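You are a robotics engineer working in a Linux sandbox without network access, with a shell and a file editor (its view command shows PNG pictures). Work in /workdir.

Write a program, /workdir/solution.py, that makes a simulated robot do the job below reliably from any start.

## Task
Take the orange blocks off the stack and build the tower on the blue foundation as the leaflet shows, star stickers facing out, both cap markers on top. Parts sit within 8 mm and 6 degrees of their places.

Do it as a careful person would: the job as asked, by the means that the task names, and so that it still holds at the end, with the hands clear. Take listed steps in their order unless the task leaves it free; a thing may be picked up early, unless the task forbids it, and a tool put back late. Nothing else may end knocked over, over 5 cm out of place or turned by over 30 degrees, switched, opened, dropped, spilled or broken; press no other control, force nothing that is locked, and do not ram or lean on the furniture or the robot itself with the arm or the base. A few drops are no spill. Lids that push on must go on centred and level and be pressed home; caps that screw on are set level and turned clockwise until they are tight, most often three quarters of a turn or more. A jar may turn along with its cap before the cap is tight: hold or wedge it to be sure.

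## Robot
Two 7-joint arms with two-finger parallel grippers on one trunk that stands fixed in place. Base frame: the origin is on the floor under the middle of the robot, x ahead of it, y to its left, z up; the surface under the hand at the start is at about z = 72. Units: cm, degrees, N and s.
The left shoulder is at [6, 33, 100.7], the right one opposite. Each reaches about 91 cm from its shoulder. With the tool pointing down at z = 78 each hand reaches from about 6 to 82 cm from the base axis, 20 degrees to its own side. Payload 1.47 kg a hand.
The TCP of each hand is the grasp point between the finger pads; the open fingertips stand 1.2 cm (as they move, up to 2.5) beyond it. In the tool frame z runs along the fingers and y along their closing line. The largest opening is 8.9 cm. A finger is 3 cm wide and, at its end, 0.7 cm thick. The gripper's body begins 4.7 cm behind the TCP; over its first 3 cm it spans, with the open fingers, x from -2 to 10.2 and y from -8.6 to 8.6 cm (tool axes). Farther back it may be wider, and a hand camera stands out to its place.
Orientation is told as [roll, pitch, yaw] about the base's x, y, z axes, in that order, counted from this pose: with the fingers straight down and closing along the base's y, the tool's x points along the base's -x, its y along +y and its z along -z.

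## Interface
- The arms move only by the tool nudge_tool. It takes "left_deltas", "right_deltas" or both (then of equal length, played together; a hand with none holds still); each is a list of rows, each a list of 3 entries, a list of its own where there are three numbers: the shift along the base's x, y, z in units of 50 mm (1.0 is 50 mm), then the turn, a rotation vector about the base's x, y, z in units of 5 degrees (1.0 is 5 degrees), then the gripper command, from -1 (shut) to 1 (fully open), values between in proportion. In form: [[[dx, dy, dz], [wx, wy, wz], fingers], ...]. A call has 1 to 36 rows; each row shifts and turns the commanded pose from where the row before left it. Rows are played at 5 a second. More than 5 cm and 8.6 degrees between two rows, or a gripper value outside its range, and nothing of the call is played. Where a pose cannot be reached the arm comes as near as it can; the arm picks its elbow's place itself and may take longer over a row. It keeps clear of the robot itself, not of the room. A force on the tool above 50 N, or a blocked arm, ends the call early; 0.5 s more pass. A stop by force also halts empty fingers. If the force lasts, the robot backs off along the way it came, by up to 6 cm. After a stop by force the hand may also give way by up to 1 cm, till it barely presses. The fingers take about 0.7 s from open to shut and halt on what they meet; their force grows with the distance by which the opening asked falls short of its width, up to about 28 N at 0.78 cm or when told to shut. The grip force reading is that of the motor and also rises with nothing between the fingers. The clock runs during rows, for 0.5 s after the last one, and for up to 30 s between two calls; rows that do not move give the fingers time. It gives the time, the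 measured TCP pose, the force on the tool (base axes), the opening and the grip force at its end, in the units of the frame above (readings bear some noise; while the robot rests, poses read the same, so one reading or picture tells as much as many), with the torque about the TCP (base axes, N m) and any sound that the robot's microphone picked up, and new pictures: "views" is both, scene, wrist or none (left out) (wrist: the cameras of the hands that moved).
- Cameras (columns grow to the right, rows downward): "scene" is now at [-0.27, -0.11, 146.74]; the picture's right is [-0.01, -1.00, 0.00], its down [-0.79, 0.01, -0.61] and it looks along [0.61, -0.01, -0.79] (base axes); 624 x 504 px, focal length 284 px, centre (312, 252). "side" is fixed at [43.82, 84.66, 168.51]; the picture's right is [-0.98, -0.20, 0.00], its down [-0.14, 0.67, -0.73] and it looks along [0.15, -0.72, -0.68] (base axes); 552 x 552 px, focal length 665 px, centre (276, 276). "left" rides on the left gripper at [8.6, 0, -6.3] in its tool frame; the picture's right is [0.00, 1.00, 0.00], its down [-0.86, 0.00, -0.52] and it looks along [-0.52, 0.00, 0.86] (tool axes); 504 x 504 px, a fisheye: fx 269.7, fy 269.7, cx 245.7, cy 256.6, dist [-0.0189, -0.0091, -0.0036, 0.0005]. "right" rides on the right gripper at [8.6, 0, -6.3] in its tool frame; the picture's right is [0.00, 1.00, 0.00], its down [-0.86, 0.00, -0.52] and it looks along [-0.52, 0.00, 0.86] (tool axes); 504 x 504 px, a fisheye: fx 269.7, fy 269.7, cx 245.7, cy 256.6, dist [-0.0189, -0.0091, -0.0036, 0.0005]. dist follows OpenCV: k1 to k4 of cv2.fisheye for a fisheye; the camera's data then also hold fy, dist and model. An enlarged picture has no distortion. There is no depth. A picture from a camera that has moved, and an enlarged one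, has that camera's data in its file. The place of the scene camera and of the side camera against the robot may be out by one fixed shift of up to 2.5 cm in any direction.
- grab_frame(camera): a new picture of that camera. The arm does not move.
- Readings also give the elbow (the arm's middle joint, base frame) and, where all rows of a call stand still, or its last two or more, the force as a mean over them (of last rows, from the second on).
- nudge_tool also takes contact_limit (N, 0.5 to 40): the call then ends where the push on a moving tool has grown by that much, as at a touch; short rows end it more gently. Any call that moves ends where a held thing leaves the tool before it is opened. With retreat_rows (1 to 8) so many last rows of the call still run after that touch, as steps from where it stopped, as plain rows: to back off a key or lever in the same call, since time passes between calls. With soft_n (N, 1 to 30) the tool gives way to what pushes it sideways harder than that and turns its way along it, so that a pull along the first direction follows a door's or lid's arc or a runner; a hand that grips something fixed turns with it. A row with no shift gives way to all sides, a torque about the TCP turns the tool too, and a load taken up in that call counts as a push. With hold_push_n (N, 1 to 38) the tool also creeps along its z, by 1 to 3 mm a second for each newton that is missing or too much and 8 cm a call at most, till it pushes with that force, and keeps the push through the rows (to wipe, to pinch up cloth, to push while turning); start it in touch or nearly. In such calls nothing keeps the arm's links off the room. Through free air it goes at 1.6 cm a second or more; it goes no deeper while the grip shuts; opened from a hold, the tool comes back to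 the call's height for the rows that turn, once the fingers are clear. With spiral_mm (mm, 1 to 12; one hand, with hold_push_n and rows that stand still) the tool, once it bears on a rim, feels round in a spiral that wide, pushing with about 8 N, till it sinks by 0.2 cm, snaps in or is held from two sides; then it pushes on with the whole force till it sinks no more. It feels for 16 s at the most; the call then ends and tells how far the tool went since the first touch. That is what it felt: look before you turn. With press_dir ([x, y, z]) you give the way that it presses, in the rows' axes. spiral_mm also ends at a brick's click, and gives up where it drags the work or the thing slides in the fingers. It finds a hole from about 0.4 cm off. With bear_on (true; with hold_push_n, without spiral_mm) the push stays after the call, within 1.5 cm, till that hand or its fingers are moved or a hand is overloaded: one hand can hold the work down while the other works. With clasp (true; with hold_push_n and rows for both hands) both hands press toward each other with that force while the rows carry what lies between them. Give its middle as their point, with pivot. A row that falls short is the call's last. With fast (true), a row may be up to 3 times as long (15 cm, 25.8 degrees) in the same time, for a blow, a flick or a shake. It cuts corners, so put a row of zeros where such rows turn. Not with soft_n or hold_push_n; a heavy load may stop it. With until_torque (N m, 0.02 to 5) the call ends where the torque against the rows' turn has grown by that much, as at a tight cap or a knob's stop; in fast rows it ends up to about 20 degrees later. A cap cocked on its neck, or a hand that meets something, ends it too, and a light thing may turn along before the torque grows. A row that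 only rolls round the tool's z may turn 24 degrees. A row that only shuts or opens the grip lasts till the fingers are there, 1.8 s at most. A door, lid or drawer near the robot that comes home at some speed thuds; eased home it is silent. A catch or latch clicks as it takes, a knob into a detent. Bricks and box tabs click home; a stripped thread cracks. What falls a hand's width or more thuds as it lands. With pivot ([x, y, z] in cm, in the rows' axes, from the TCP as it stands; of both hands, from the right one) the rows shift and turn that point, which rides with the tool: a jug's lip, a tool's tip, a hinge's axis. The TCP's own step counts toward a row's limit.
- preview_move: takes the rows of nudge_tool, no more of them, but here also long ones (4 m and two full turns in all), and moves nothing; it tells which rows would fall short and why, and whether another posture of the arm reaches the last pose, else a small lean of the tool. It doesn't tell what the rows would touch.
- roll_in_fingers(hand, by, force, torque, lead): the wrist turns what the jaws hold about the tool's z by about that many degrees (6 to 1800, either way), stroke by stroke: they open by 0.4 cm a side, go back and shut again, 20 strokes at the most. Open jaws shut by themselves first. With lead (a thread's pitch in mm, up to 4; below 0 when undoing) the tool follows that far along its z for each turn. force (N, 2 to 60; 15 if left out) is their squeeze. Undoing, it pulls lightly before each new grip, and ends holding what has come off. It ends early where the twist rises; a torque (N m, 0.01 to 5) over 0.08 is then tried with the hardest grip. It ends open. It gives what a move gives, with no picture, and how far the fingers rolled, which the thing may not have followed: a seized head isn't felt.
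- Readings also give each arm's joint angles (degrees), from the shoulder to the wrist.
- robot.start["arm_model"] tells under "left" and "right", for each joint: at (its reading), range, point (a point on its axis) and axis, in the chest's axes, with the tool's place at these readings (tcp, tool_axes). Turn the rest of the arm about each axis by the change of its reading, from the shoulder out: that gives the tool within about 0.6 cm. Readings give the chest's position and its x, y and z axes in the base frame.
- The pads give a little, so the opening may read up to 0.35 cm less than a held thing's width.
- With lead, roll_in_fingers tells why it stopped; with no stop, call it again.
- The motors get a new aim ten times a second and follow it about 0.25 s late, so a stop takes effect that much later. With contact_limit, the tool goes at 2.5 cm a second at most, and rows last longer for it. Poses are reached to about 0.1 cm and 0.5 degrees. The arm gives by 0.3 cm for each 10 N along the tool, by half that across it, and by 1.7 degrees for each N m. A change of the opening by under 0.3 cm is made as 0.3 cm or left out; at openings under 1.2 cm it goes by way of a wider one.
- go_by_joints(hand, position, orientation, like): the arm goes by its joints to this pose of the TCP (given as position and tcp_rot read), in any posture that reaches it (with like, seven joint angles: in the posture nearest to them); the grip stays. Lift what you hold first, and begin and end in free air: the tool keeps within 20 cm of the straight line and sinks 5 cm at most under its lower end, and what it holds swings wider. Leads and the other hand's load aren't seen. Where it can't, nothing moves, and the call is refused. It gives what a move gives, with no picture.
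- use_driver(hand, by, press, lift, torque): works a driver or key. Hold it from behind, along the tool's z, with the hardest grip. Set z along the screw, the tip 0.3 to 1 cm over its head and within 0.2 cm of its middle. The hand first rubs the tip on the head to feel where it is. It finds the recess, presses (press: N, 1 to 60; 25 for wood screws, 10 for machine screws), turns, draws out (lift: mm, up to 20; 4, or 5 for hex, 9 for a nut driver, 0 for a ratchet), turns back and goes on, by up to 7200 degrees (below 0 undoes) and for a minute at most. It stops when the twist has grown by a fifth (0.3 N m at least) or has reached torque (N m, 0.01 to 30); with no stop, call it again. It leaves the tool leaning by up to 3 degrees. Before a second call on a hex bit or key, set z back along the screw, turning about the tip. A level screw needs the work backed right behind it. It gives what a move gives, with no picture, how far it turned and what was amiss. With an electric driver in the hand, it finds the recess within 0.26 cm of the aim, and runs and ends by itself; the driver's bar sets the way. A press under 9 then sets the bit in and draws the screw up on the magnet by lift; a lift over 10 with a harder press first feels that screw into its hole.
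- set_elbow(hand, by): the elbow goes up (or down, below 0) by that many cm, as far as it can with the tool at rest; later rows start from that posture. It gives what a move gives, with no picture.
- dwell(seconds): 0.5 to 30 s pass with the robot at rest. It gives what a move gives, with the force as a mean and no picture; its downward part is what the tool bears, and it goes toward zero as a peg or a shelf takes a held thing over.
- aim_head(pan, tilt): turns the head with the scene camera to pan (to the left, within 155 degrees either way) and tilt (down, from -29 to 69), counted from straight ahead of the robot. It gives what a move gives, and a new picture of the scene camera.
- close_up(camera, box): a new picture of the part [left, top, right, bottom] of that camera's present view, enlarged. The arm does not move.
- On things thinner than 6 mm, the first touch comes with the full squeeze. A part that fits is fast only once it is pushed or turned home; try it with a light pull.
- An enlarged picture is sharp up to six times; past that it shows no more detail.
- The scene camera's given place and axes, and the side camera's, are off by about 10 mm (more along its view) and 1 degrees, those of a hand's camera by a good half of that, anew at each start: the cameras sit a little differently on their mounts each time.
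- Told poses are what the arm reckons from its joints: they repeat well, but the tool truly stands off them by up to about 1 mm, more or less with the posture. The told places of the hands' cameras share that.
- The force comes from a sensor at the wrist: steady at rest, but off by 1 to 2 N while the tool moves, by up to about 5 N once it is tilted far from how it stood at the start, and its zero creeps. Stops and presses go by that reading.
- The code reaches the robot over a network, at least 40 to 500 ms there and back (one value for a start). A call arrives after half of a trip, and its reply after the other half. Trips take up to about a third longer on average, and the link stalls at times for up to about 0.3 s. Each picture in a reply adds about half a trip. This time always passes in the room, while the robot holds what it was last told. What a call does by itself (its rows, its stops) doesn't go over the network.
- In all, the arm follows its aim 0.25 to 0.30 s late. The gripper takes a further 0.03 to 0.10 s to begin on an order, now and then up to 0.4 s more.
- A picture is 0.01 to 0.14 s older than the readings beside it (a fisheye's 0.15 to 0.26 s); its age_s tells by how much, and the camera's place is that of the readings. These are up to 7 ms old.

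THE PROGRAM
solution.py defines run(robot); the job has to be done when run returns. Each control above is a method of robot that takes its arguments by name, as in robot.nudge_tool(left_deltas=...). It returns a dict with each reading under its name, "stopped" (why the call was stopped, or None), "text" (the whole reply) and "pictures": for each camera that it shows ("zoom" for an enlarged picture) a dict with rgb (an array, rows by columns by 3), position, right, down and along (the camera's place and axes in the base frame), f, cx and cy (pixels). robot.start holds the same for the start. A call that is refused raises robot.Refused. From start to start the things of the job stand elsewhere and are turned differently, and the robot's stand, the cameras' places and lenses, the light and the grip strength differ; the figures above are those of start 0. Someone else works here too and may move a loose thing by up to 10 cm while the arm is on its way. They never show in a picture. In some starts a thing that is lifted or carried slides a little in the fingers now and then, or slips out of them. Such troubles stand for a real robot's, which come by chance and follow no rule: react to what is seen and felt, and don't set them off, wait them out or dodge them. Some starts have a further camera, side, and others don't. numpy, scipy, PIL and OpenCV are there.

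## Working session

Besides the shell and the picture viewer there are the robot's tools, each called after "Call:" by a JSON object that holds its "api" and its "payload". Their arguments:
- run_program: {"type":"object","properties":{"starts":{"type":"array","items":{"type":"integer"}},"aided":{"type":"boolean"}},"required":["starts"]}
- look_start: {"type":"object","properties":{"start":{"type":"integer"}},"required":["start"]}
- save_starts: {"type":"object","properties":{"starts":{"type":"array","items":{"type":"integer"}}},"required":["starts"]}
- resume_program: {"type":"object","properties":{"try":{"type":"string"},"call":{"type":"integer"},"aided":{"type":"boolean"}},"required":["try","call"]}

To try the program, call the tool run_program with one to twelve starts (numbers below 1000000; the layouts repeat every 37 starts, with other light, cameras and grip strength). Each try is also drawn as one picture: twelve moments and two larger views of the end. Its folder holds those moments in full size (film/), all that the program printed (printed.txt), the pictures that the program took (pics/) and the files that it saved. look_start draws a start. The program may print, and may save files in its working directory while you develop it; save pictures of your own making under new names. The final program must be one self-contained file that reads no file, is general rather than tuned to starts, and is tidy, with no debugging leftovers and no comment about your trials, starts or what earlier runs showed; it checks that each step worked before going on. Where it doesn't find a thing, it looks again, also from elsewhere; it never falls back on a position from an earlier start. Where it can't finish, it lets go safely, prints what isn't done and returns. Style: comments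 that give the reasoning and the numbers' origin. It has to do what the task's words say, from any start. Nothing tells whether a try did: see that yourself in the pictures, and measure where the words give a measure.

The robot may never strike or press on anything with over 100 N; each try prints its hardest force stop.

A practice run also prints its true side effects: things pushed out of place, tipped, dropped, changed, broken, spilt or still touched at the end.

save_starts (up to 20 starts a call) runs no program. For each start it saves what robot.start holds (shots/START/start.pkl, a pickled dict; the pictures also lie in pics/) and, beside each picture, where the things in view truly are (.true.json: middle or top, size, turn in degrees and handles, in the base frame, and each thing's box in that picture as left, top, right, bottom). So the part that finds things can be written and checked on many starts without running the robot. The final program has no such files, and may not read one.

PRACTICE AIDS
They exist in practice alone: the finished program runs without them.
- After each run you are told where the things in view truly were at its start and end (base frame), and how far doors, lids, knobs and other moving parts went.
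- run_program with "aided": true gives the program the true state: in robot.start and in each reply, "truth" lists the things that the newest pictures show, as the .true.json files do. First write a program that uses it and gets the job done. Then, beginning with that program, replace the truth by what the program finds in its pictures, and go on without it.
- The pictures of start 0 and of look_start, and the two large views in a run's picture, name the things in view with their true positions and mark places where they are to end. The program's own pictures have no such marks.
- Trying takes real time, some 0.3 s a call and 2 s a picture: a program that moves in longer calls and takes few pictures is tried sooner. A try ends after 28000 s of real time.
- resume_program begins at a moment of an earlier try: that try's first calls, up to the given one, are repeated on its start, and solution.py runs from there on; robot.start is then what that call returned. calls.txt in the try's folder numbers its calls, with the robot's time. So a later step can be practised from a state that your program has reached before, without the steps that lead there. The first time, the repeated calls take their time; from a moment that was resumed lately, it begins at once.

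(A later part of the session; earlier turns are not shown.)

```bash
cd /workdir && cat src/10_head.py src/20_motion.py
```

```text
"""Builds the leaflet's block tower on the blue foundation.

The blocks are wider than the jaws open, so each is carried by one stud, and each cap by one wall.
Everything is found with the two hand cameras, by fitting the known shapes to the pictures.
Units are cm and degrees; a pose is a 4 x 4 matrix in the base frame.
"""
import contextlib
import itertools

import cv2
import numpy as np
from scipy import ndimage
from scipy.spatial.transform import Rotation

# Sizes of the kit. A part's frame lies in the middle of its underside, x along its length.
PITCH = 10.3                     # from stud to stud
STUD_HEIGHT = 2.5
STUD_WIDTH = 5.3                 # near its foot, where the pads take it
CAP_WALL = 0.8
BODY = {'block': (20.3, 10.1, 10.2), 'cap': (8.6, 8.6, 9.4),
        'foundation': (43.7, 23.0, 3.0), 'stack': (43.7, 33.4, 3.0)}
STUD_GRID = {'block': (2, 1), 'cap': (0, 0), 'foundation': (4, 2), 'stack': (4, 3)}
LEAFLET = (19.3, 42.0, 26.5)     # an A-frame: depth, width, height; its print faces its -x
PLATE, LAYER = BODY['foundation'][2], BODY['block'][2]
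TABLE = 72.0                     # as the task gives it; the cameras refine it

HANDS = ('left', 'right')
DOWN = np.diag([-1.0, 1.0, -1.0])    # the tool's axes at roll = pitch = yaw = 0


class Trouble(Exception):
    """A step did not go as planned; the hand is free again and the step may be tried anew."""


class GiveUp(Exception):
    """The job cannot be finished."""


# ---------------------------------------------------------------- poses

def pose(rotation=np.eye(3), position=(0, 0, 0)):
    T = np.eye(4)
    T[:3, :3], T[:3, 3] = rotation, position
    return T


def turn(vector):
    """The rotation matrix of a rotation vector in degrees."""
    return Rotation.from_rotvec(np.asarray(vector, float), degrees=True).as_matrix()


def turn_vector(matrix):
    return Rotation.from_matrix(matrix).as_rotvec(degrees=True)


def upright(x, y, z, yaw=0.0):
    return pose(turn([0, 0, yaw]), (x, y, z))


def yaw_of(T):
    return np.degrees(np.arctan2(T[1, 0], T[0, 0]))


def tilt_of(T):
    return np.degrees(np.arccos(np.clip(T[2, 2], -1, 1)))


def inverse(T):
    return np.linalg.inv(T)


def apply(T, points):
    """Points (n x 3) through one pose or a stack of poses."""
    return np.asarray(points) @ np.swapaxes(T[..., :3, :3], -1, -2) + T[..., None, :3, 3]


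def shifted(T, offset):
    out = np.array(T, float)
    out[..., :3, 3] += offset
    return out


def raised(T, height):
    return shifted(T, (0, 0, height))


def grid(*axes):
    return np.array(list(itertools.product(*axes)), float).reshape(-1, len(axes))


def wrap(angle, period=360.0):
    return (angle + period / 2) % period - period / 2


# ---------------------------------------------------------------- the things on the table

class Part:
    """A block, cap, plate or the leaflet. A starred block has its sticker on its -y side."""

    def __init__(self, kind, T, starred=False, plate=None):
        self.kind, self.T, self.starred = kind, T, starred
        self.plate = plate           # the plate that it stands on and would move with
        self.handled = False         # whether it has left the place where it stood at first

    def studs(self):
        """The middles of the studs' feet, in the part's frame."""
        nx, ny = STUD_GRID[self.kind]
        return grid((np.arange(nx) - (nx - 1) / 2) * PITCH, (np.arange(ny) - (ny - 1) / 2) * PITCH,
                    [BODY[self.kind][2]])

    def boxes(self):
        """The solid as boxes in the part's frame: middles and half sizes, the body first."""
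        if self.kind == 'leaflet':
            depth, width, height = LEAFLET
            steps = np.array([1, 2, 3, 4]) / 4       # the A-frame as a staircase that encloses it
            half = np.c_[depth / 2 * (1.25 - steps), np.full(4, width / 2), height * steps / 2]
            return half * (0, 0, 1), half
        size = np.array(BODY[self.kind])
        studs = self.studs() + (0, 0, STUD_HEIGHT / 2)
        stud = np.array([STUD_WIDTH, STUD_WIDTH, STUD_HEIGHT]) / 2
        return np.vstack([size * (0, 0, 0.5), studs]), np.vstack([size / 2] + [stud] * len(studs))

    def middle(self):
        return apply(self.T, [(0, 0, BODY[self.kind][2] / 2)])[0]

    def skin(self):
        """Points on the underside and round the top, closer together than a stud is wide."""
        length, width, height = BODY[self.kind]
        xs = np.linspace(-length / 2, length / 2, int(length / 4) + 2)
        ys = np.linspace(-width / 2, width / 2, int(width / 4) + 2)
        return np.vstack([grid(xs, ys, [0]), grid(xs[[0, -1]], ys[[0, -1]], [height / 2, height])])


class Obstacles:
    """Parts as upright prisms that reach down to the table: nothing is ever passed from below."""

    def __init__(self, parts, table, walls):
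        self.table, self.walls = table, walls        # the walls' x ahead and y to the right
        rows = []
        for part in parts:
            middles, halves = part.boxes()
            R = part.T[:3, :3]
            level = R[:, np.argmin(abs(R[2, :2]))]            # an axis of the part that lies level
            along = level[:2] / np.linalg.norm(level[:2])
            axes = np.array([[*along, 0], [-along[1], along[0], 0], [0, 0, 1]])
            middles, halves = apply(part.T, middles), halves @ abs(axes @ R).T
            rows += [(*m[:2], *along, *h[:2], m[2] + h[2]) for m, h in zip(middles, halves)]
        self.prisms = np.array(rows, np.float32).reshape(-1, 7)

    def lift_needed(self, points, radii):
        """How far each set of balls (... x n x 3) must rise to be clear; below 0 where it is clear."""
        points, radii = points.astype(np.float32), np.asarray(radii, np.float32)
        need = self.table + radii - points[..., 2]
        for x, y, cos, sin, half_x, half_y, top in self.prisms:
            dx, dy = points[..., 0] - x, points[..., 1] - y
            out_x = np.maximum(abs(dx * cos + dy * sin) - half_x, 0)
            out_y = np.maximum(abs(dy * cos - dx * sin) - half_y, 0)
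            inside = radii ** 2 - out_x ** 2 - out_y ** 2
            need = np.maximum(need, np.where(inside > 0, top + np.sqrt(abs(inside)) - points[..., 2], -99))
        walled = (points[..., 0] + radii > self.walls[0]) | (points[..., 1] - radii < self.walls[1])
        return np.where(walled, 99, need).max(-1)



class World:
    """What is known of the things on the table."""

    def __init__(self):
        self.table = TABLE
        self.parts = []
        self.foundation = self.stack = None

    def obstacles(self, skip=None):
        if not self.parts:           # nothing is known yet, but nothing of the kit is higher than the leaflet
            return Obstacles([], self.table + LEAFLET[2] + 1, (88, -90))
        # The walls lie beyond everything that stands on the table, and beyond the robot's own elbow room.
        corners = np.vstack([apply(part.T, grid(*np.transpose([middle - half, middle + half])))
                             for part in self.parts for middle, half in [[box[0] for box in part.boxes()]]])
        walls = (max(corners[:, 0].max() + 2, 88), min(corners[:, 1].min() - 2, -68))
        return Obstacles([part for part in self.parts if part is not skip], self.table, walls)

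    def move(self, part, T):
        """Puts a part at a new pose, along with all that stands on it."""
        change = T @ inverse(part.T)
        for other in self.parts:
            if other is part or other.plate is part:
                other.T = change @ other.T

    def covered(self, part):
        studs = apply(part.T, part.studs())
        return any(other is not part and other.kind in ('block', 'cap') and
                   (abs(apply(inverse(other.T), studs)) < (*np.array(BODY[other.kind][:2]) / 2, 4)).all(1).any()
                   for other in self.parts)

# ---------------------------------------------------------------- reach and free paths

def fingertip(gap):
    """How far the fingertips stand beyond the TCP: 1.2 cm when open, 2.5 cm when shut, on an arc."""
    return np.interp(gap, [0, 3, 5.3, 7.1, 8.9], [2.5, 2.4, 2.1, 1.75, 1.2])


def hand_points(gap, fingers=True):
    """Points on the hull of the hand in the tool frame, taken from pictures of it."""
    sides, half = (-1, 1), gap / 2
    points = [grid(sides, [-half - 4.1, half + 4.1], [-5.6]),             # knuckles
              grid([-2.1, 2.1], [-4.8, 0, 4.8], [-4.7]),                  # body
              grid([-2.9, 2.9], [-4.8, 0, 4.8], [-10]),
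              grid([-3.6, 3.6], [-4.5, 0, 4.5], [-14, -18, -22, -27]),    # flange and last link
              grid([-5.3], [-2.2, 2.2], [-7.8, -11.4]),                   # the box on its back
              grid([7.5, 10.2], [-1.4, 1.4], [-6.2, -9.5])]               # camera
    if fingers:
        points.append(grid([-1.5, 1.5], [-half - 1.3, 0, half + 1.3], [fingertip(gap), -2]))
    return np.vstack(points)


def to_coordinates(T):
    """A tool pose as x, y, z, yaw and the two parts of its lean; a carried part stays level as yaw runs."""
    M = T[:3, :3] @ DOWN
    quaternion = Rotation.from_matrix(M).as_quat()
    yaw = wrap(2 * np.degrees(np.arctan2(quaternion[2], quaternion[3])))
    return np.r_[T[:3, 3], yaw, turn_vector(turn([0, 0, -yaw]) @ M)[:2]]


def to_poses(coordinates):
    c = np.atleast_2d(coordinates)
    zero = np.zeros(len(c))
    T = np.tile(np.eye(4), (len(c), 1, 1))
    T[:, :3, :3] = turn(np.c_[zero, zero, c[:, 3]]) @ turn(np.c_[c[:, 4:], zero]) @ DOWN
    T[:, :3, 3] = c[:, :3]
    return T


# Weights that make cm and degrees comparable: a row may take 5 cm or 8.6 degrees.
EFFORT = np.array([1, 1, 1, 0.5, 0.5, 0.5])


class Reach:
    """What one arm can reach, from the link lengths in robot.start['arm_model']."""
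    SPARE = 0.6          # cm kept from the full stretch
    NEAREST = 22.0       # cm from shoulder to wrist, below which the arm folds onto itself
    TRUNK = 36.0         # nearer than this x, a carried block could swing against the robot's trunk
    ROLL_GAP = 18.0      # the last joint stops 5 degrees short of camera-to-shoulder; the rest is for the elbow's swing

    def __init__(self, start, hand):
        model = start['arm_model'][hand]
        chest = pose(np.array(start['chest axes']).T, start['chest position'])
        points = apply(chest, np.array(model['point'] + [model['tcp']]))
        self.shoulder, elbow, wrist, tcp = points[[1, 3, 5, 7]]
        tool_z = chest[:3, :3] @ np.array(model['tool_axes'][2])
        self.upper, self.fore = np.linalg.norm(elbow - self.shoulder), np.linalg.norm(wrist - elbow)
        self.behind = (tcp - wrist) @ tool_z                 # the wrist lies this far behind the TCP ...
        self.aside = np.linalg.norm(tcp - wrist - self.behind * tool_z)    # ... and this far off its axis

    def wrist(self, T):
        """The wrist's place nearest the shoulder, and its bearing round the tool's z from the camera."""
        on_axis = T[..., :3, 3] - self.behind * T[..., :3, 2]
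        x, y = (np.sum((self.shoulder - on_axis) * T[..., :3, k], -1) for k in (0, 1))
        roll = np.arctan2(y, x)
        side = np.cos(roll)[..., None] * T[..., :3, 0] + np.sin(roll)[..., None] * T[..., :3, 1]
        return on_axis + self.aside * side, np.degrees(roll)

    def spare(self, T):
        """The stretch left at each pose, in cm; below 0 where it is out of reach."""
        wrist, roll = self.wrist(T)
        distance = np.linalg.norm(wrist - self.shoulder, axis=-1)
        spare = self.upper + self.fore - self.SPARE - distance
        return np.where((distance > self.NEAREST) & (abs(roll) > self.ROLL_GAP), spare, -99)

    def balls(self, T, points, margin):
        """Balls round the given tool points and along the forearm, with the elbow up."""
        wrist = self.wrist(T)[0]
        line = wrist - self.shoulder
        distance = np.linalg.norm(line, axis=-1, keepdims=True)
        line = line / distance
        up = np.array([0, 0, 1.0]) - line * line[..., 2:]
        up /= np.linalg.norm(up, axis=-1, keepdims=True)
        along = (self.upper ** 2 - self.fore ** 2 + distance ** 2) / (2 * distance)
        elbow = self.shoulder + along * line + np.sqrt(np.maximum(self.upper ** 2 - along ** 2, 0)) * up
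        # The elbow swings as it likes, so only half of its height over the line is counted on.
        elbow = (elbow + self.shoulder + along * line) / 2
        forearm = np.stack([wrist + share * (elbow - wrist) for share in (0, 0.2, 0.4, 0.6, 0.8)], -2)
        radii = np.r_[np.zeros(len(points)), np.full(5, 6.0)] + margin
        return np.concatenate([apply(T, points), forearm], -2), radii

    def clear(self, T, points, obstacles, margin):
        return obstacles.lift_needed(*self.balls(T, points, margin)) <= 0

    def route(self, start, goal, points, obstacles, margin, headroom):
        """The lowest free path between two poses as rows of coordinates, or None.

        The way over the ground is straight or bent towards the shoulder; the height follows what has to be
        passed, plus as much of the headroom as the arm can reach.
        """
        a, b = to_coordinates(start), to_coordinates(goal)
        short = wrap(b[3] - a[3])
        inward = self.shoulder[:2] - (a[:2] + b[:2]) / 2
        inward /= np.linalg.norm(inward)
        timings = ((0, 1), (0.25, 0.75), (0, 0.5), (0.5, 1))          # when along the way the hand turns
        for bend, spin, (begin, end) in itertools.product((0, 8, 16, 26, -10), (short, short - 360 * np.sign(short)), timings):
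            step = np.r_[b[:2] - a[:2], 0, spin, b[4:] - a[4:]]
            s = np.linspace(0, 1, int((np.linalg.norm(step * EFFORT) + 2 * abs(bend)) / 1.5) + 3)
            path = a + np.outer(s, step)
            path[:, 3:] = a[3:] + np.outer(np.clip((s - begin) / (end - begin), 0, 1), step[3:])
            path[:, :2] += np.outer(np.sin(np.pi * s) * bend, inward)
            path[:, 0] = np.maximum(path[:, 0], min(a[0], b[0], self.TRUNK))
            path[:, 2] = min(a[2], b[2])
            path = self._with_heights(path, a[2], b[2], points, obstacles, margin, headroom)
            if path is not None:
                return path
        return None

    def _with_heights(self, path, first, last, points, obstacles, margin, headroom):
        T = to_poses(path)
        if (abs(self.wrist(T)[1]) < self.ROLL_GAP).any():
            return None
        need = path[:, 2] + obstacles.lift_needed(*self.balls(T, points, margin))
        need = ndimage.maximum_filter1d(need, 3)          # covers what lies between two samples
        need[[0, -1]] = np.maximum(need[[0, -1]], (first - headroom, last - headroom))
        # Rise once and sink once, with no dips between.
        hull = np.minimum(np.maximum.accumulate(need), np.maximum.accumulate(need[::-1])[::-1])
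        for extra in np.linspace(headroom, 0, 4):
            height = hull + extra
            if extra == headroom:                         # with reach to spare, ramps replace the steps
                distance = abs(np.subtract.outer(*[np.arange(len(path))] * 2))
                height = np.maximum(height, (height - 3.0 * distance).max(1))
            height = np.maximum(height, min(first, last))
            out = np.vstack([path[:1], path, path[-1:]])
            out[:, 2] = np.r_[first, max(height[0], first), height[1:-1], max(height[-1], last), last]
            T = to_poses(out[1:-1])
            if (self.spare(T) >= -0.2).all() and self.clear(T, points, obstacles, margin - 0.3).all():
                return out
        return None


def timed(path, speed):
    """The path cut into calls of at most 34 rows, which speed up and slow down gently and ease round corners."""
    path = np.asarray(path, float)
    run = np.r_[0, np.cumsum(np.linalg.norm(np.diff(path, axis=0) * EFFORT, axis=1) + 1e-6)]

    def at(distance):
        return np.stack([np.interp(distance, run, column) for column in path.T], 1)

    gain = 1.0           # cm per row per row: 0.25 m/s^2, far too little to swing a block in the fingers
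    for calls in itertools.count(1):
        pieces = []
        for begin, end in itertools.pairwise(np.linspace(0, run[-1], calls + 1)):
            s = np.linspace(begin, end, int((end - begin) / 0.25) + 3)
            kink = np.linalg.norm((at(np.clip(s - 1.5, 0, run[-1])) + at(np.clip(s + 1.5, 0, run[-1])) - 2 * at(s)) * EFFORT, axis=1)
            limit = np.minimum(speed, 2.0 / (kink + 1e-6))
            limit[[0, -1]] = min(speed, 0.3)
            v = np.sqrt((limit ** 2 + 2 * gain * abs(s[:, None] - s)).min(1))
            clock = np.r_[0, np.cumsum(2 * np.diff(s) / (v[1:] + v[:-1]))]
            pieces.append(at(np.interp(np.linspace(0, clock[-1], int(clock[-1]) + 2), clock, s)))
        if max(map(len, pieces)) <= 35:
            return [to_poses(piece) for piece in pieces]
```

```bash
cd /workdir && cat src/25_arm.py src/50_job.py
```

```text
# ---------------------------------------------------------------- moving an arm

OPEN = 8.9                       # the largest opening of the jaws
BRISK, STEADY, SLOW = 4.0, 3.0, 0.8      # cm per row: empty, carrying, and close to things


def difference(A, B):
    """The distance and the angle between two poses."""
    return np.linalg.norm(A[:3, 3] - B[:3, 3]), np.linalg.norm(turn_vector(A[:3, :3] @ B[:3, :3].T))


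def between(A, B, share):
    spin = turn_vector(B[:3, :3] @ A[:3, :3].T)
    return pose(turn(share * spin) @ A[:3, :3], A[:3, 3] + share * (B[:3, 3] - A[:3, 3]))


class Arm:
    """One arm, with its latest readings."""

    def __init__(self, robot, hand):
        self.robot, self.hand, self.reach = robot, hand, Reach(robot.start, hand)
        self.note(robot.start)
        self.aim = self.T            # the commanded pose, from which the next rows count
        self.opening = OPEN          # the commanded opening

    def note(self, reply):
        tilt = Rotation.from_euler('xyz', reply[f'{self.hand}_tcp_rot'], degrees=True).as_matrix()
        self.T = pose(tilt @ DOWN, reply[f'{self.hand}_position'])
        self.gap = reply[f'{self.hand}_finger_gap']
        self.force = np.array(reply[f'{self.hand}_contact_force'])
        self.last_joint = reply[f'{self.hand}_joint angles'][-1]

    def play(self, poses, **options):
        """One call through the given poses. Returns why it was stopped, or None."""
        poses = [self.aim, *poses]
        fingers = float(np.clip(2 * self.opening / OPEN - 1, -1, 1))
        rows = [[((B[:3, 3] - A[:3, 3]) / 5).tolist(), (turn_vector(B[:3, :3] @ A[:3, :3].T) / 5).tolist(), fingers]
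                for A, B in itertools.pairwise(poses)]
        reply = self.robot.nudge_tool(**{f'{self.hand}_deltas': rows}, **options)
        self.note(reply)
        aim = poses[-1]
        if reply['stopped']:         # the command then stays where the tool got to on its way
            passed = [between(A, B, share) for A, B in itertools.pairwise(poses) for share in np.linspace(0, 1, 9)]
            aim = min(passed, key=lambda P: np.dot(difference(P, self.T), (1, 0.3)))
        # The tool scatters round its aim by 0.1 cm and 0.5 degrees; only a clear miss is taken over in full.
        distance, angle = difference(aim, self.T)
        self.aim = between(aim, self.T, 1.0 if distance > 0.5 or angle > 2 else 0.25)
        return reply['stopped']

    def follow(self, path, speed):
        """Goes along a path of coordinates through free air."""
        for piece in timed(path, speed):
            stopped = self.play(piece[1:])
            if stopped:
                raise Trouble(f'the {self.hand} arm was stopped: {stopped}')
        distance, angle = difference(self.T, piece[-1])
        if distance > 1.5 or angle > 4:
            raise Trouble(f'the {self.hand} arm fell short of its goal by {distance:.1f} cm and {angle:.0f} degrees')

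    def legs(self, goals, step):
        """Poses along straight legs from the commanded pose through the goals."""
        poses = []
        for A, B in itertools.pairwise([self.aim, *goals]):
            count = int(max(np.multiply(difference(A, B), (1, 0.5))) / step) + 1
            poses += [between(A, B, k / count) for k in range(1, count + 1)]
        return poses if len(poses) <= 36 else self.legs(goals, 1.2 * step)

    def feel(self, goals, force):
        """Goes through nearby poses and stops at a touch of that force. Returns why it stopped, or None."""
        return self.play(self.legs(goals, 0.45), contact_limit=force)     # guarded rows go 0.5 cm at most

    def glide(self, goals, speed=SLOW):
        """Goes through nearby poses in free air."""
        stopped = self.play(self.legs(goals, speed))
        if stopped:
            raise Trouble(f'the {self.hand} arm was stopped: {stopped}')

    def jaws(self, opening):
        self.opening = opening
        self.play([self.aim] * 2)    # the first row lasts till the fingers are there, the second lets them settle

    def unwind(self):
        """Turns the hand back from the last joint's stop, where no path could be planned."""
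        if abs(self.last_joint) > 135:
            model = self.robot.start['arm_model'][self.hand]
            axis = self.aim[:3, 2] * np.dot(model['axis'][-1], model['tool_axes'][2])
            back = turn(axis * (110 * np.sign(self.last_joint) - self.last_joint))
            self.glide([pose(back @ self.aim[:3, :3], self.aim[:3, 3])], BRISK)


# ---------------------------------------------------------------- the job

def tool_pose(position, camera_side, lean=0.0):
    """The hand with its camera on that side (a bearing in degrees), and its fingers leaning out to that side."""
    return pose(turn([0, 0, camera_side + 180]) @ turn([0, lean, 0]) @ DOWN, position)


class Job:
    def __init__(self, robot):
        self.arms = {hand: Arm(robot, hand) for hand in HANDS}
        self.world = World()
        self.eyes = Eyes(robot, self.world)
        self.planner = Planner(self.world, {hand: arm.reach for hand, arm in self.arms.items()})
        self.steps = tower_steps()
        self.slots = [slot for step in self.steps for slot in step]

    # ---- getting about

    def travel(self, arm, goal):
        """Takes an empty hand to a pose."""
        if max(difference(arm.aim, goal)) > 1:
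            path = arm.reach.route(arm.aim, goal, hand_points(arm.opening), self.world.obstacles(), 1.5, 4.0)
            if path is None:
                raise Trouble(f'the {arm.hand} hand has no free path')
            arm.follow(path, BRISK)

    def park(self, arm):
        """Draws a hand back beside its shoulder, out of the other's way, from where its camera sees the table."""
        side = np.sign(arm.reach.shoulder[1])
        arm.opening = OPEN
        self.travel(arm, tool_pose((29, 50 * side, 122), 120 * side))

    def other(self, arm):
        return self.arms[HANDS[arm.hand == HANDS[0]]]

    def look_round(self):
        """Pictures from high above the whole table. The hands turn widely, which also shows how the cameras sit."""
        pictures = []
        for arm in self.arms.values():
            self.park(self.other(arm))
            side = np.sign(arm.reach.shoulder[1])
            self.park(arm)
            pictures.append(self.eyes.look(arm))
            for x, y, camera_side, lean in ((44, 44, 0, 45), (44, 16, -40, 40), (46, 8, -90, 0)):
                self.travel(arm, tool_pose((x, y * side, 122), camera_side * side, lean))
                pictures.append(self.eyes.look(arm))
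        return pictures

    def viewpoint(self, arm, grasp):
        """Where the hand stands off a grasp to look at it: over it, and as far back along the fingers as it reaches."""
        for back in (4.5, 3.0, 1.5):
            T = shifted(raised(grasp, UNSEAT), -back * grasp[:3, 2])
            if arm.reach.spare(T) > 0:
                return T
        return raised(grasp, UNSEAT)

    # ---- one carry

    def take(self, arm, carry):
        part, grips = carry.part, GRIPS[carry.part.kind]
        self.park(self.other(arm))
        arm.opening = grips.opening
        self.travel(arm, self.viewpoint(arm, part.T @ carry.grip))
        expected = part.T
        if not self.eyes.confirm(part, [self.eyes.look(arm)]) or difference(expected, part.T)[0] > 1.5:
            raise Trouble(f'a {part.kind} is not where it was')
        grasp = part.T @ carry.grip
        touched = arm.feel([raised(grasp, UNSEAT), grasp], 7)
        if not touched:
            arm.jaws(0)
        if touched or abs(arm.gap - grips.width) > 0.45:
            arm.jaws(grips.opening)
            arm.glide([raised(arm.aim, UNSEAT)])
            raise Trouble(f'the grip on a {part.kind} failed')
        held = inverse(arm.T) @ part.T
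        self.eyes.debug('gripped', arm, part, held)
        away = self.planner.sidestep(part, part.T)
        arm.glide([raised(arm.aim, UNSEAT), shifted(arm.aim, away + (0, 0, UNSEAT))])
        self.eyes.debug('lifted', arm, part, held)
        return held

    def put(self, arm, part, held, spot):
        paths = (self.planner.carry_path(arm.hand, part, held, arm.aim, spot, margin) for margin in MARGINS)
        path = next((path for path in paths if path is not None), None)
        if path is None:
            raise GiveUp('no path')
        arm.follow(path, STEADY)
        for attempt in range(3):
            pictures = [self.eyes.look(arm), self.eyes.look(self.other(arm))]
            held = self.eyes.in_hand(arm, part, held, pictures)
            self.eyes.debug('hover', arm, part, held)
            if spot.plate:
                expected = spot.plate.T
                if not self.eyes.confirm(spot.plate, pictures) or difference(expected, spot.plate.T)[0] > 1.5:
                    raise GiveUp('plate moved')
            goal = spot.released() @ inverse(held)
            stopped = arm.feel([raised(goal, HOVER), raised(goal, -0.6)], 5)
            print('   seat', np.round(arm.T[:3, 3] - goal[:3, 3], 2), arm.force, (stopped or '')[:40])
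            if arm.T[2, 3] - goal[2, 3] < 1.3:
                break
            arm.glide([raised(goal, HOVER)])
        else:
            raise GiveUp('not seated')
        arm.jaws(OPEN if spot.tip else GRIPS[part.kind].opening)
        view = self.viewpoint(arm, arm.aim)
        arm.glide([raised(arm.aim, UNSEAT), view], 1.2)
        spot.receive(part)
        self.eyes.confirm(part, [self.eyes.look(arm)])
        error = inverse(spot.seated()) @ part.T
        print('   placed', np.round(error[:3, 3], 2), round(yaw_of(error), 1), self.eyes.tilt)

    def carry_out(self, carry):
        arm = self.arms[carry.hand]
        lean = np.degrees(np.arcsin(carry.grip[2, 0]))
        print(f'{self.eyes.now():.0f}s', carry.spot.slot and carry.spot.slot.name, carry.hand, f'lean {lean:.0f} tip {carry.spot.tip}', carry.part.T[:3, 3].round(1), carry.spot.seated()[:3, 3].round(1))
        try:
            self.put(arm, carry.part, self.take(arm, carry), carry.spot)
        except Trouble as trouble:
            print('   TROUBLE', trouble, arm.gap, arm.T[:3, 3])
            if arm.opening == 0:
                if arm.gap > 0.4:
                    raise GiveUp('trouble while holding')
                arm.jaws(OPEN)
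                arm.glide([raised(arm.aim, 3)])
            self.eyes.search(self.look_round(), carry.part)

    def build(self):
        for arm in self.arms.values():
            arm.unwind()
        self.eyes.discover(self.look_round())
        for step in self.steps:
            for slot in min((step, step[::-1]), key=lambda order: self.planner.rehearse(order, self.slots)):
                for attempt in range(6):
                    carry = (slot.kind == 'block' and self.planner.rescue(self.slots)) or self.planner.next_carry(slot, self.slots)[1]
                    if carry is None:
                        raise GiveUp('no plan')
                    self.carry_out(carry)
                    if slot.part:
                        break
        for arm in self.arms.values():
            self.park(arm)


def run(robot):
    job = Job(robot)
    try:
        job.build()
    except (GiveUp, Trouble) as why:
        print('gave up:', why)
    job.eyes.finish(job)
```

```bash
cd /workdir && cat src/40_plan.py
```

```text
# ---------------------------------------------------------------- the leaflet, and how to get a part to its place

class Slot:
    """A place in the tower, in the foundation's frame."""

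    def __init__(self, name, kind, x, y, layer, yaw=0, starred=False):
        self.name, self.kind, self.starred = name, kind, starred
        self.T = upright(x * PITCH, y * PITCH, PLATE + layer * LAYER, yaw)
        self.part = None


def tower_steps():
    """The leaflet's steps 2 to 6, with x to the right and y to the back. Half a turn leaves the tower the same."""
    return [[Slot(f'step 2, block {n + 1}', 'block', x, 0, 0, 90) for n, x in enumerate((-1.5, -0.5, 0.5, 1.5))],
            [Slot(f'step 3, block {n + 1}', 'block', x, 0.5, 1) for n, x in enumerate((-1, 1))],
            [Slot(f'step 4, block {n + 1}', 'block', x, -0.5, 1) for n, x in enumerate((-1, 1))],
            [Slot('step 5, back starred block', 'block', 0, 0.5, 2, 180, True),
             Slot('step 5, front starred block', 'block', 0, -0.5, 2, 0, True)],
            [Slot('step 6, back cap', 'cap', -0.5, 0.5, 3), Slot('step 6, front cap', 'cap', 0.5, -0.5, 3)]]


class Grips:
    """All ways to hold a kind of part: tool poses in the part's frame, and what each costs.

    The jaws close along a block's length, so that its weight does not turn it between the pads. The hand may
    then lean about that line to reach further. A stud tapers, so a leaning pad bears on its lowest corner
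    alone: that corner goes to the stud's middle, right over the block's centre line.
    """

    def __init__(self, kind):
        poses, leans = [], []
        if kind == 'block':
            self.width, self.opening = STUD_WIDTH, 7.4
            for stud, side, lean in itertools.product((-1, 1), (0, 180), (-20, -10, 0, 12, 20, 30, 40, 50, 60)):
                R = turn([lean, 0, 0]) @ turn([0, 0, -90]) @ DOWN
                corner = R @ (-1.5 * np.sign(lean), 0, fingertip(STUD_WIDTH))
                foot = upright(stud * PITCH / 2, 0, LAYER + 0.35, side)       # 0.35 cm under the fingertips
                poses.append(foot @ pose(R, -corner))
                leans.append(lean)
        else:
            self.width, self.opening = CAP_WALL, 3.4
            for wall, side, lean in itertools.product((0, 90, 180, 270), (0, 180), (-20, -10, 0, 10, 20, 30, 40)):
                R = turn([lean, 0, 0]) @ turn([0, 0, -90]) @ DOWN
                rim = upright(0, 0, 0, wall) @ upright((BODY['cap'][0] - CAP_WALL) / 2, 0, BODY['cap'][2] - 0.3, side)
                poses.append(rim @ pose(R, (0, -0.01 * lean, 0)))             # centred in the 7 cm mouth
                leans.append(lean)
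        self.T, leans = np.array(poses), np.array(leans)
        self.cost = np.where(leans < 0, 2 - leans / 5, (leans > 0) * 1.5 + leans / 12 + (leans > 50) * 6)


GRIPS = {kind: Grips(kind) for kind in ('block', 'cap')}
UNSEAT = STUD_HEIGHT + 1.2       # a lift that takes a part off its studs
HOVER = STUD_HEIGHT + 1.7        # where a carried part waits over its place, with room for a slide in the fingers
MARGINS = (1.6, 1.1, 0.6)        # room round a carried part: as planned, and what may be given up on the way
RELAY_COST = 10.0                # a set-down on the way weighs about as much as a very steep lean


class Spot:
    """Where a part is to be set down: on a plate's studs (pose in the plate's frame) or on the table."""

    def __init__(self, plate, T, tip=0.0, slot=None):
        self.plate, self.local, self.slot = plate, T, slot
        # Beyond the arm's reach a block is brought in tipped up by this angle, its near bottom edge first.
        self.tip = tip

    def seated(self):
        return self.local if self.plate is None else self.plate.T @ self.local

    def released(self):
        edge = upright(-np.sign(self.tip) * BODY['block'][0] / 2, 0, 0)
        return self.seated() @ edge @ pose(turn([0, -self.tip, 0])) @ inverse(edge)

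    def receive(self, part):
        """Notes that the part now sits here. Returns the slot that this fills, if any."""
        part.T, part.plate, part.handled = self.seated(), self.plate, True
        if self.slot:
            self.slot.part = part
        return self.slot


class Carry:
    """One hand takes one part, in one grip, to one spot."""

    def __init__(self, hand, part, grip, spot):
        self.hand, self.part, self.grip, self.spot = hand, part, grip, spot


class Planner:
    def __init__(self, world, reach):
        self.world, self.reach = world, reach

    def sidestep(self, part, T):
        """A small shift away from the parts that stand right beside this pose, to go up or down clear of them."""
        away = np.zeros(2)
        size = np.array(BODY[part.kind][:2]) / 2
        for other in self.world.parts:
            if other is not part and other.kind in GRIPS and abs(other.T[2, 3] - T[2, 3]) < LAYER / 2:
                relative = inverse(T) @ other.T
                gap = abs(relative[:2, 3]) - size - abs(relative[:2, :2]) @ BODY[other.kind][:2] / 2
                if gap.max() < 1.5 and gap.min() < -2:
                    away[gap.argmax()] -= np.sign(relative[gap.argmax(), 3])
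        return T[:3, :2] @ np.sign(away) * 1.6

    def grip_costs(self, hand, part, T, lift, obstacles):
        """For each grip, the cost of holding the part at pose T and just over it; infinite where it can't be done."""
        grips, reach = GRIPS[part.kind], self.reach[hand]
        tools = T @ grips.T
        over = shifted(tools, self.sidestep(part, T) + (0, 0, lift))
        spare = np.min([reach.spare(tools), reach.spare(raised(tools, lift)), reach.spare(over)], 0)
        good = spare >= 0
        if good.any():
            good[good] = reach.clear(tools[good], hand_points(grips.opening, fingers=False), obstacles, 0.8)
        return np.where(good, np.maximum(3 - spare, 0), np.inf)

    def carry_path(self, hand, part, held, start, spot, margin):
        """From a tool pose to the hover over the spot, holding the part at pose held in the tool frame."""
        hover = shifted(spot.released() @ inverse(held), self.sidestep(part, spot.seated()) + (0, 0, HOVER))
        points = np.vstack([hand_points(GRIPS[part.kind].width), apply(held, part.skin())])
        return self.reach[hand].route(start, hover, points, self.world.obstacles(part), margin, 1.5)

    def options(self, part, T, spots):
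        """Carries of the part from pose T to any of the spots, as (cost, carry), the cheapest first."""
        grips, obstacles, found = GRIPS[part.kind], self.world.obstacles(part), []
        for hand in HANDS:
            taking = grips.cost + self.grip_costs(hand, part, T, UNSEAT, obstacles)
            for spot in spots if np.isfinite(taking).any() else ():
                goal = spot.released()
                cost = taking + self.grip_costs(hand, part, goal, HOVER, obstacles) + 1.5 * abs(spot.tip) + 10 * bool(spot.tip)
                rolls = [self.reach[hand].wrist(P @ grips.T)[1] % 360 for P in (T, goal)]
                cost = cost + abs(rolls[1] - rolls[0]) / 60 + np.linalg.norm(goal[:2, 3] - T[:2, 3]) / 25
                found += [(cost[k], Carry(hand, part, grips.T[k], spot)) for k in np.flatnonzero(np.isfinite(cost))]
        return sorted(found, key=lambda option: option[0])

    def works(self, carry, T):
        start = shifted(T @ carry.grip, self.sidestep(carry.part, T) + (0, 0, UNSEAT))
        return self.carry_path(carry.hand, carry.part, inverse(carry.grip), start, carry.spot, MARGINS[0]) is not None

    def best(self, part, T, spots):
        """The cheapest carry that also has a free path, with its cost."""
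        return next(((cost, carry) for cost, carry in self.options(part, T, spots)[:8] if self.works(carry, T)),
                    (np.inf, None))

    def resting_spots(self, part, slots):
        """Free studs where a part can wait to be taken in another grip or by the other hand."""
        spots = []
        for plate in (self.world.stack, self.world.foundation):
            tops = {}                # the highest free stud over each stud of the plate
            for other in self.world.parts:
                if other is plate or (other.plate is plate and other is not part and other.kind == 'block'):
                    for x, y, z in apply(inverse(plate.T) @ other.T, other.studs()):
                        key = (round(2 * x / PITCH), round(2 * y / PITCH))
                        tops[key] = max(tops.get(key, 0), PLATE + LAYER * round((z - PLATE) / LAYER))
            pairs = itertools.combinations(tops, 2) if part.kind == 'block' else zip(tops, tops)
            for a, b in pairs:
                if tops[a] == tops[b] and abs(a[0] - b[0]) + abs(a[1] - b[1]) <= 2:
                    T = upright((a[0] + b[0]) * PITCH / 4, (a[1] + b[1]) * PITCH / 4, tops[a], 90 * (a[0] == b[0]))
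                    # Never on a place that the leaflet keeps for a part to come, and never squeezed between two.
                    kept = plate is self.world.foundation and any(np.allclose(T[:3, 3], s.T[:3, 3], atol=1) for s in slots)
                    if not kept and np.linalg.norm((plate.T @ T)[:3, 3] - part.T[:3, 3]) > 1:
                        spots += [Spot(plate, T @ upright(0, 0, 0, yaw)) for yaw in (0, 180)]
        return spots

    def table_spots(self, part):
        """Free places on the table. It is convex, so it surely lies under the hull of what stands on it."""
        others = [other for other in self.world.parts if other is not part and other.plate is None]
        feet = np.vstack([apply(other.T, other.skin())[:, :2] for other in others + [part] if other.kind != 'leaflet'])
        hull = cv2.convexHull(feet.astype(np.float32))
        obstacles, spots = self.world.obstacles(part), []
        for x, y in grid(*(np.arange(low, high, 7.0) for low, high in zip(feet.min(0), feet.max(0)))):
            T = upright(x, y, self.world.table)
            rim = apply(T, part.skin()[part.skin()[:, 2] == 0])
            if all(cv2.pointPolygonTest(hull, (float(u), float(v)), True) > -1 for u, v, _ in rim):
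                if obstacles.lift_needed(rim + (0, 0, 3.1), np.full(len(rim), 3.0)) < 0:
                    spots.append(Spot(None, T))
        return spots

    def goals(self, slot):
        turns = (0,) if slot.starred else (0, 180) if slot.kind == 'block' else (0, 90, 180, 270)
        return [Spot(self.world.foundation, slot.T @ upright(0, 0, 0, yaw), slot=slot) for yaw in turns]

    def plan(self, parts, slot, later):
        """The first carry on the cheapest way of getting any of the parts into the slot, with that way's cost."""
        for tips in ((0,), (4, 8, 12, 16, 20))[:2 if slot.kind == 'block' else 1]:
            spots = [Spot(goal.plate, goal.local, sign * tip, slot)
                     for goal in self.goals(slot) for tip in tips for sign in (1, -1)[:1 + bool(tip)]]
            cost, carry = min((self.best(part, part.T, spots) for part in parts), key=lambda option: option[0])
            relays = []
            for part in parts if cost > RELAY_COST + 5 + 1.5 * tips[0] else ():
                for rest in self.resting_spots(part, later):
                    second = self.options(part, rest.seated(), spots)
                    first = self.options(part, part.T, [rest]) if second else []
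                    if first:
                        relays.append((first[0][0] + second[0][0] + RELAY_COST, part, rest))
            for estimate, part, rest in sorted(relays, key=lambda relay: relay[0])[:10]:
                if estimate < cost:
                    first, second = self.best(part, part.T, [rest]), self.best(part, rest.seated(), spots)
                    if first[0] + second[0] + RELAY_COST < cost:
                        cost, carry = first[0] + second[0] + RELAY_COST, first[1]
            if carry:
                break
        return cost, carry

    def candidates(self, slot, slots):
        """The parts that may go into a slot next: strays and waiting ones first, then the stack from the top."""
        used = [other.part for other in slots]
        parts = [part for part in self.world.parts if part.kind == slot.kind and part.starred == slot.starred
                 and part not in used and not self.world.covered(part)]
        rank = {part: 99 if part.plate is not self.world.stack or part.handled else round(part.T[2, 3] / LAYER)
                for part in parts}
        return [part for part in parts if rank[part] == max(rank.values())]

    def next_carry(self, slot, slots):
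        parts = self.candidates(slot, slots)
        return self.plan(parts, slot, [other for other in slots if not other.part]) if parts else (np.inf, None)

    @contextlib.contextmanager
    def in_thought(self, slots):
        """Whatever is done to the world and the slots in here is undone again."""
        parts = list(self.world.parts)
        saved = [(thing, dict(vars(thing))) for thing in parts + slots]
        try:
            yield
        finally:
            self.world.parts = parts
            for thing, state in saved:
                vars(thing).update(state)

    def rehearse(self, order, slots):
        """What it would cost to fill these slots in this order."""
        total = 0.0
        with self.in_thought(slots):
            for slot in order:
                for _ in range(3):
                    cost, carry = self.next_carry(slot, slots)
                    if carry is None or carry.spot.receive(carry.part):
                        break
                    total += RELAY_COST + 5
                total += min(cost, 100)
        return total

    def rescue(self, slots):
        """A carry that brings a cap out from where the finished tower would hide it, if there is such a cap."""
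        caps = [part for part in self.world.parts if part.kind == 'cap' and part not in [slot.part for slot in slots]]
        goals = [goal for slot in slots if slot.kind == 'cap' and not slot.part for goal in self.goals(slot)]
        for cap in caps:
            spots = None
            with self.in_thought(slots):
                self.world.parts += [Part('block', self.world.foundation.T @ slot.T) for slot in slots
                                     if slot.kind == 'block' and not slot.part]
                if self.best(cap, cap.T, goals)[1] is None:
                    spots = sorted((self.best(cap, spot.seated(), goals)[0], k, spot)
                                   for k, spot in enumerate(self.table_spots(cap)))
            for cost, _, spot in spots or ():
                turned = [Spot(None, spot.local @ upright(0, 0, 0, yaw)) for yaw in (0, 90, 180, 270)]
                carry = self.best(cap, cap.T, turned)[1] if np.isfinite(cost) else None
                if carry:
                    return carry
        return None
```

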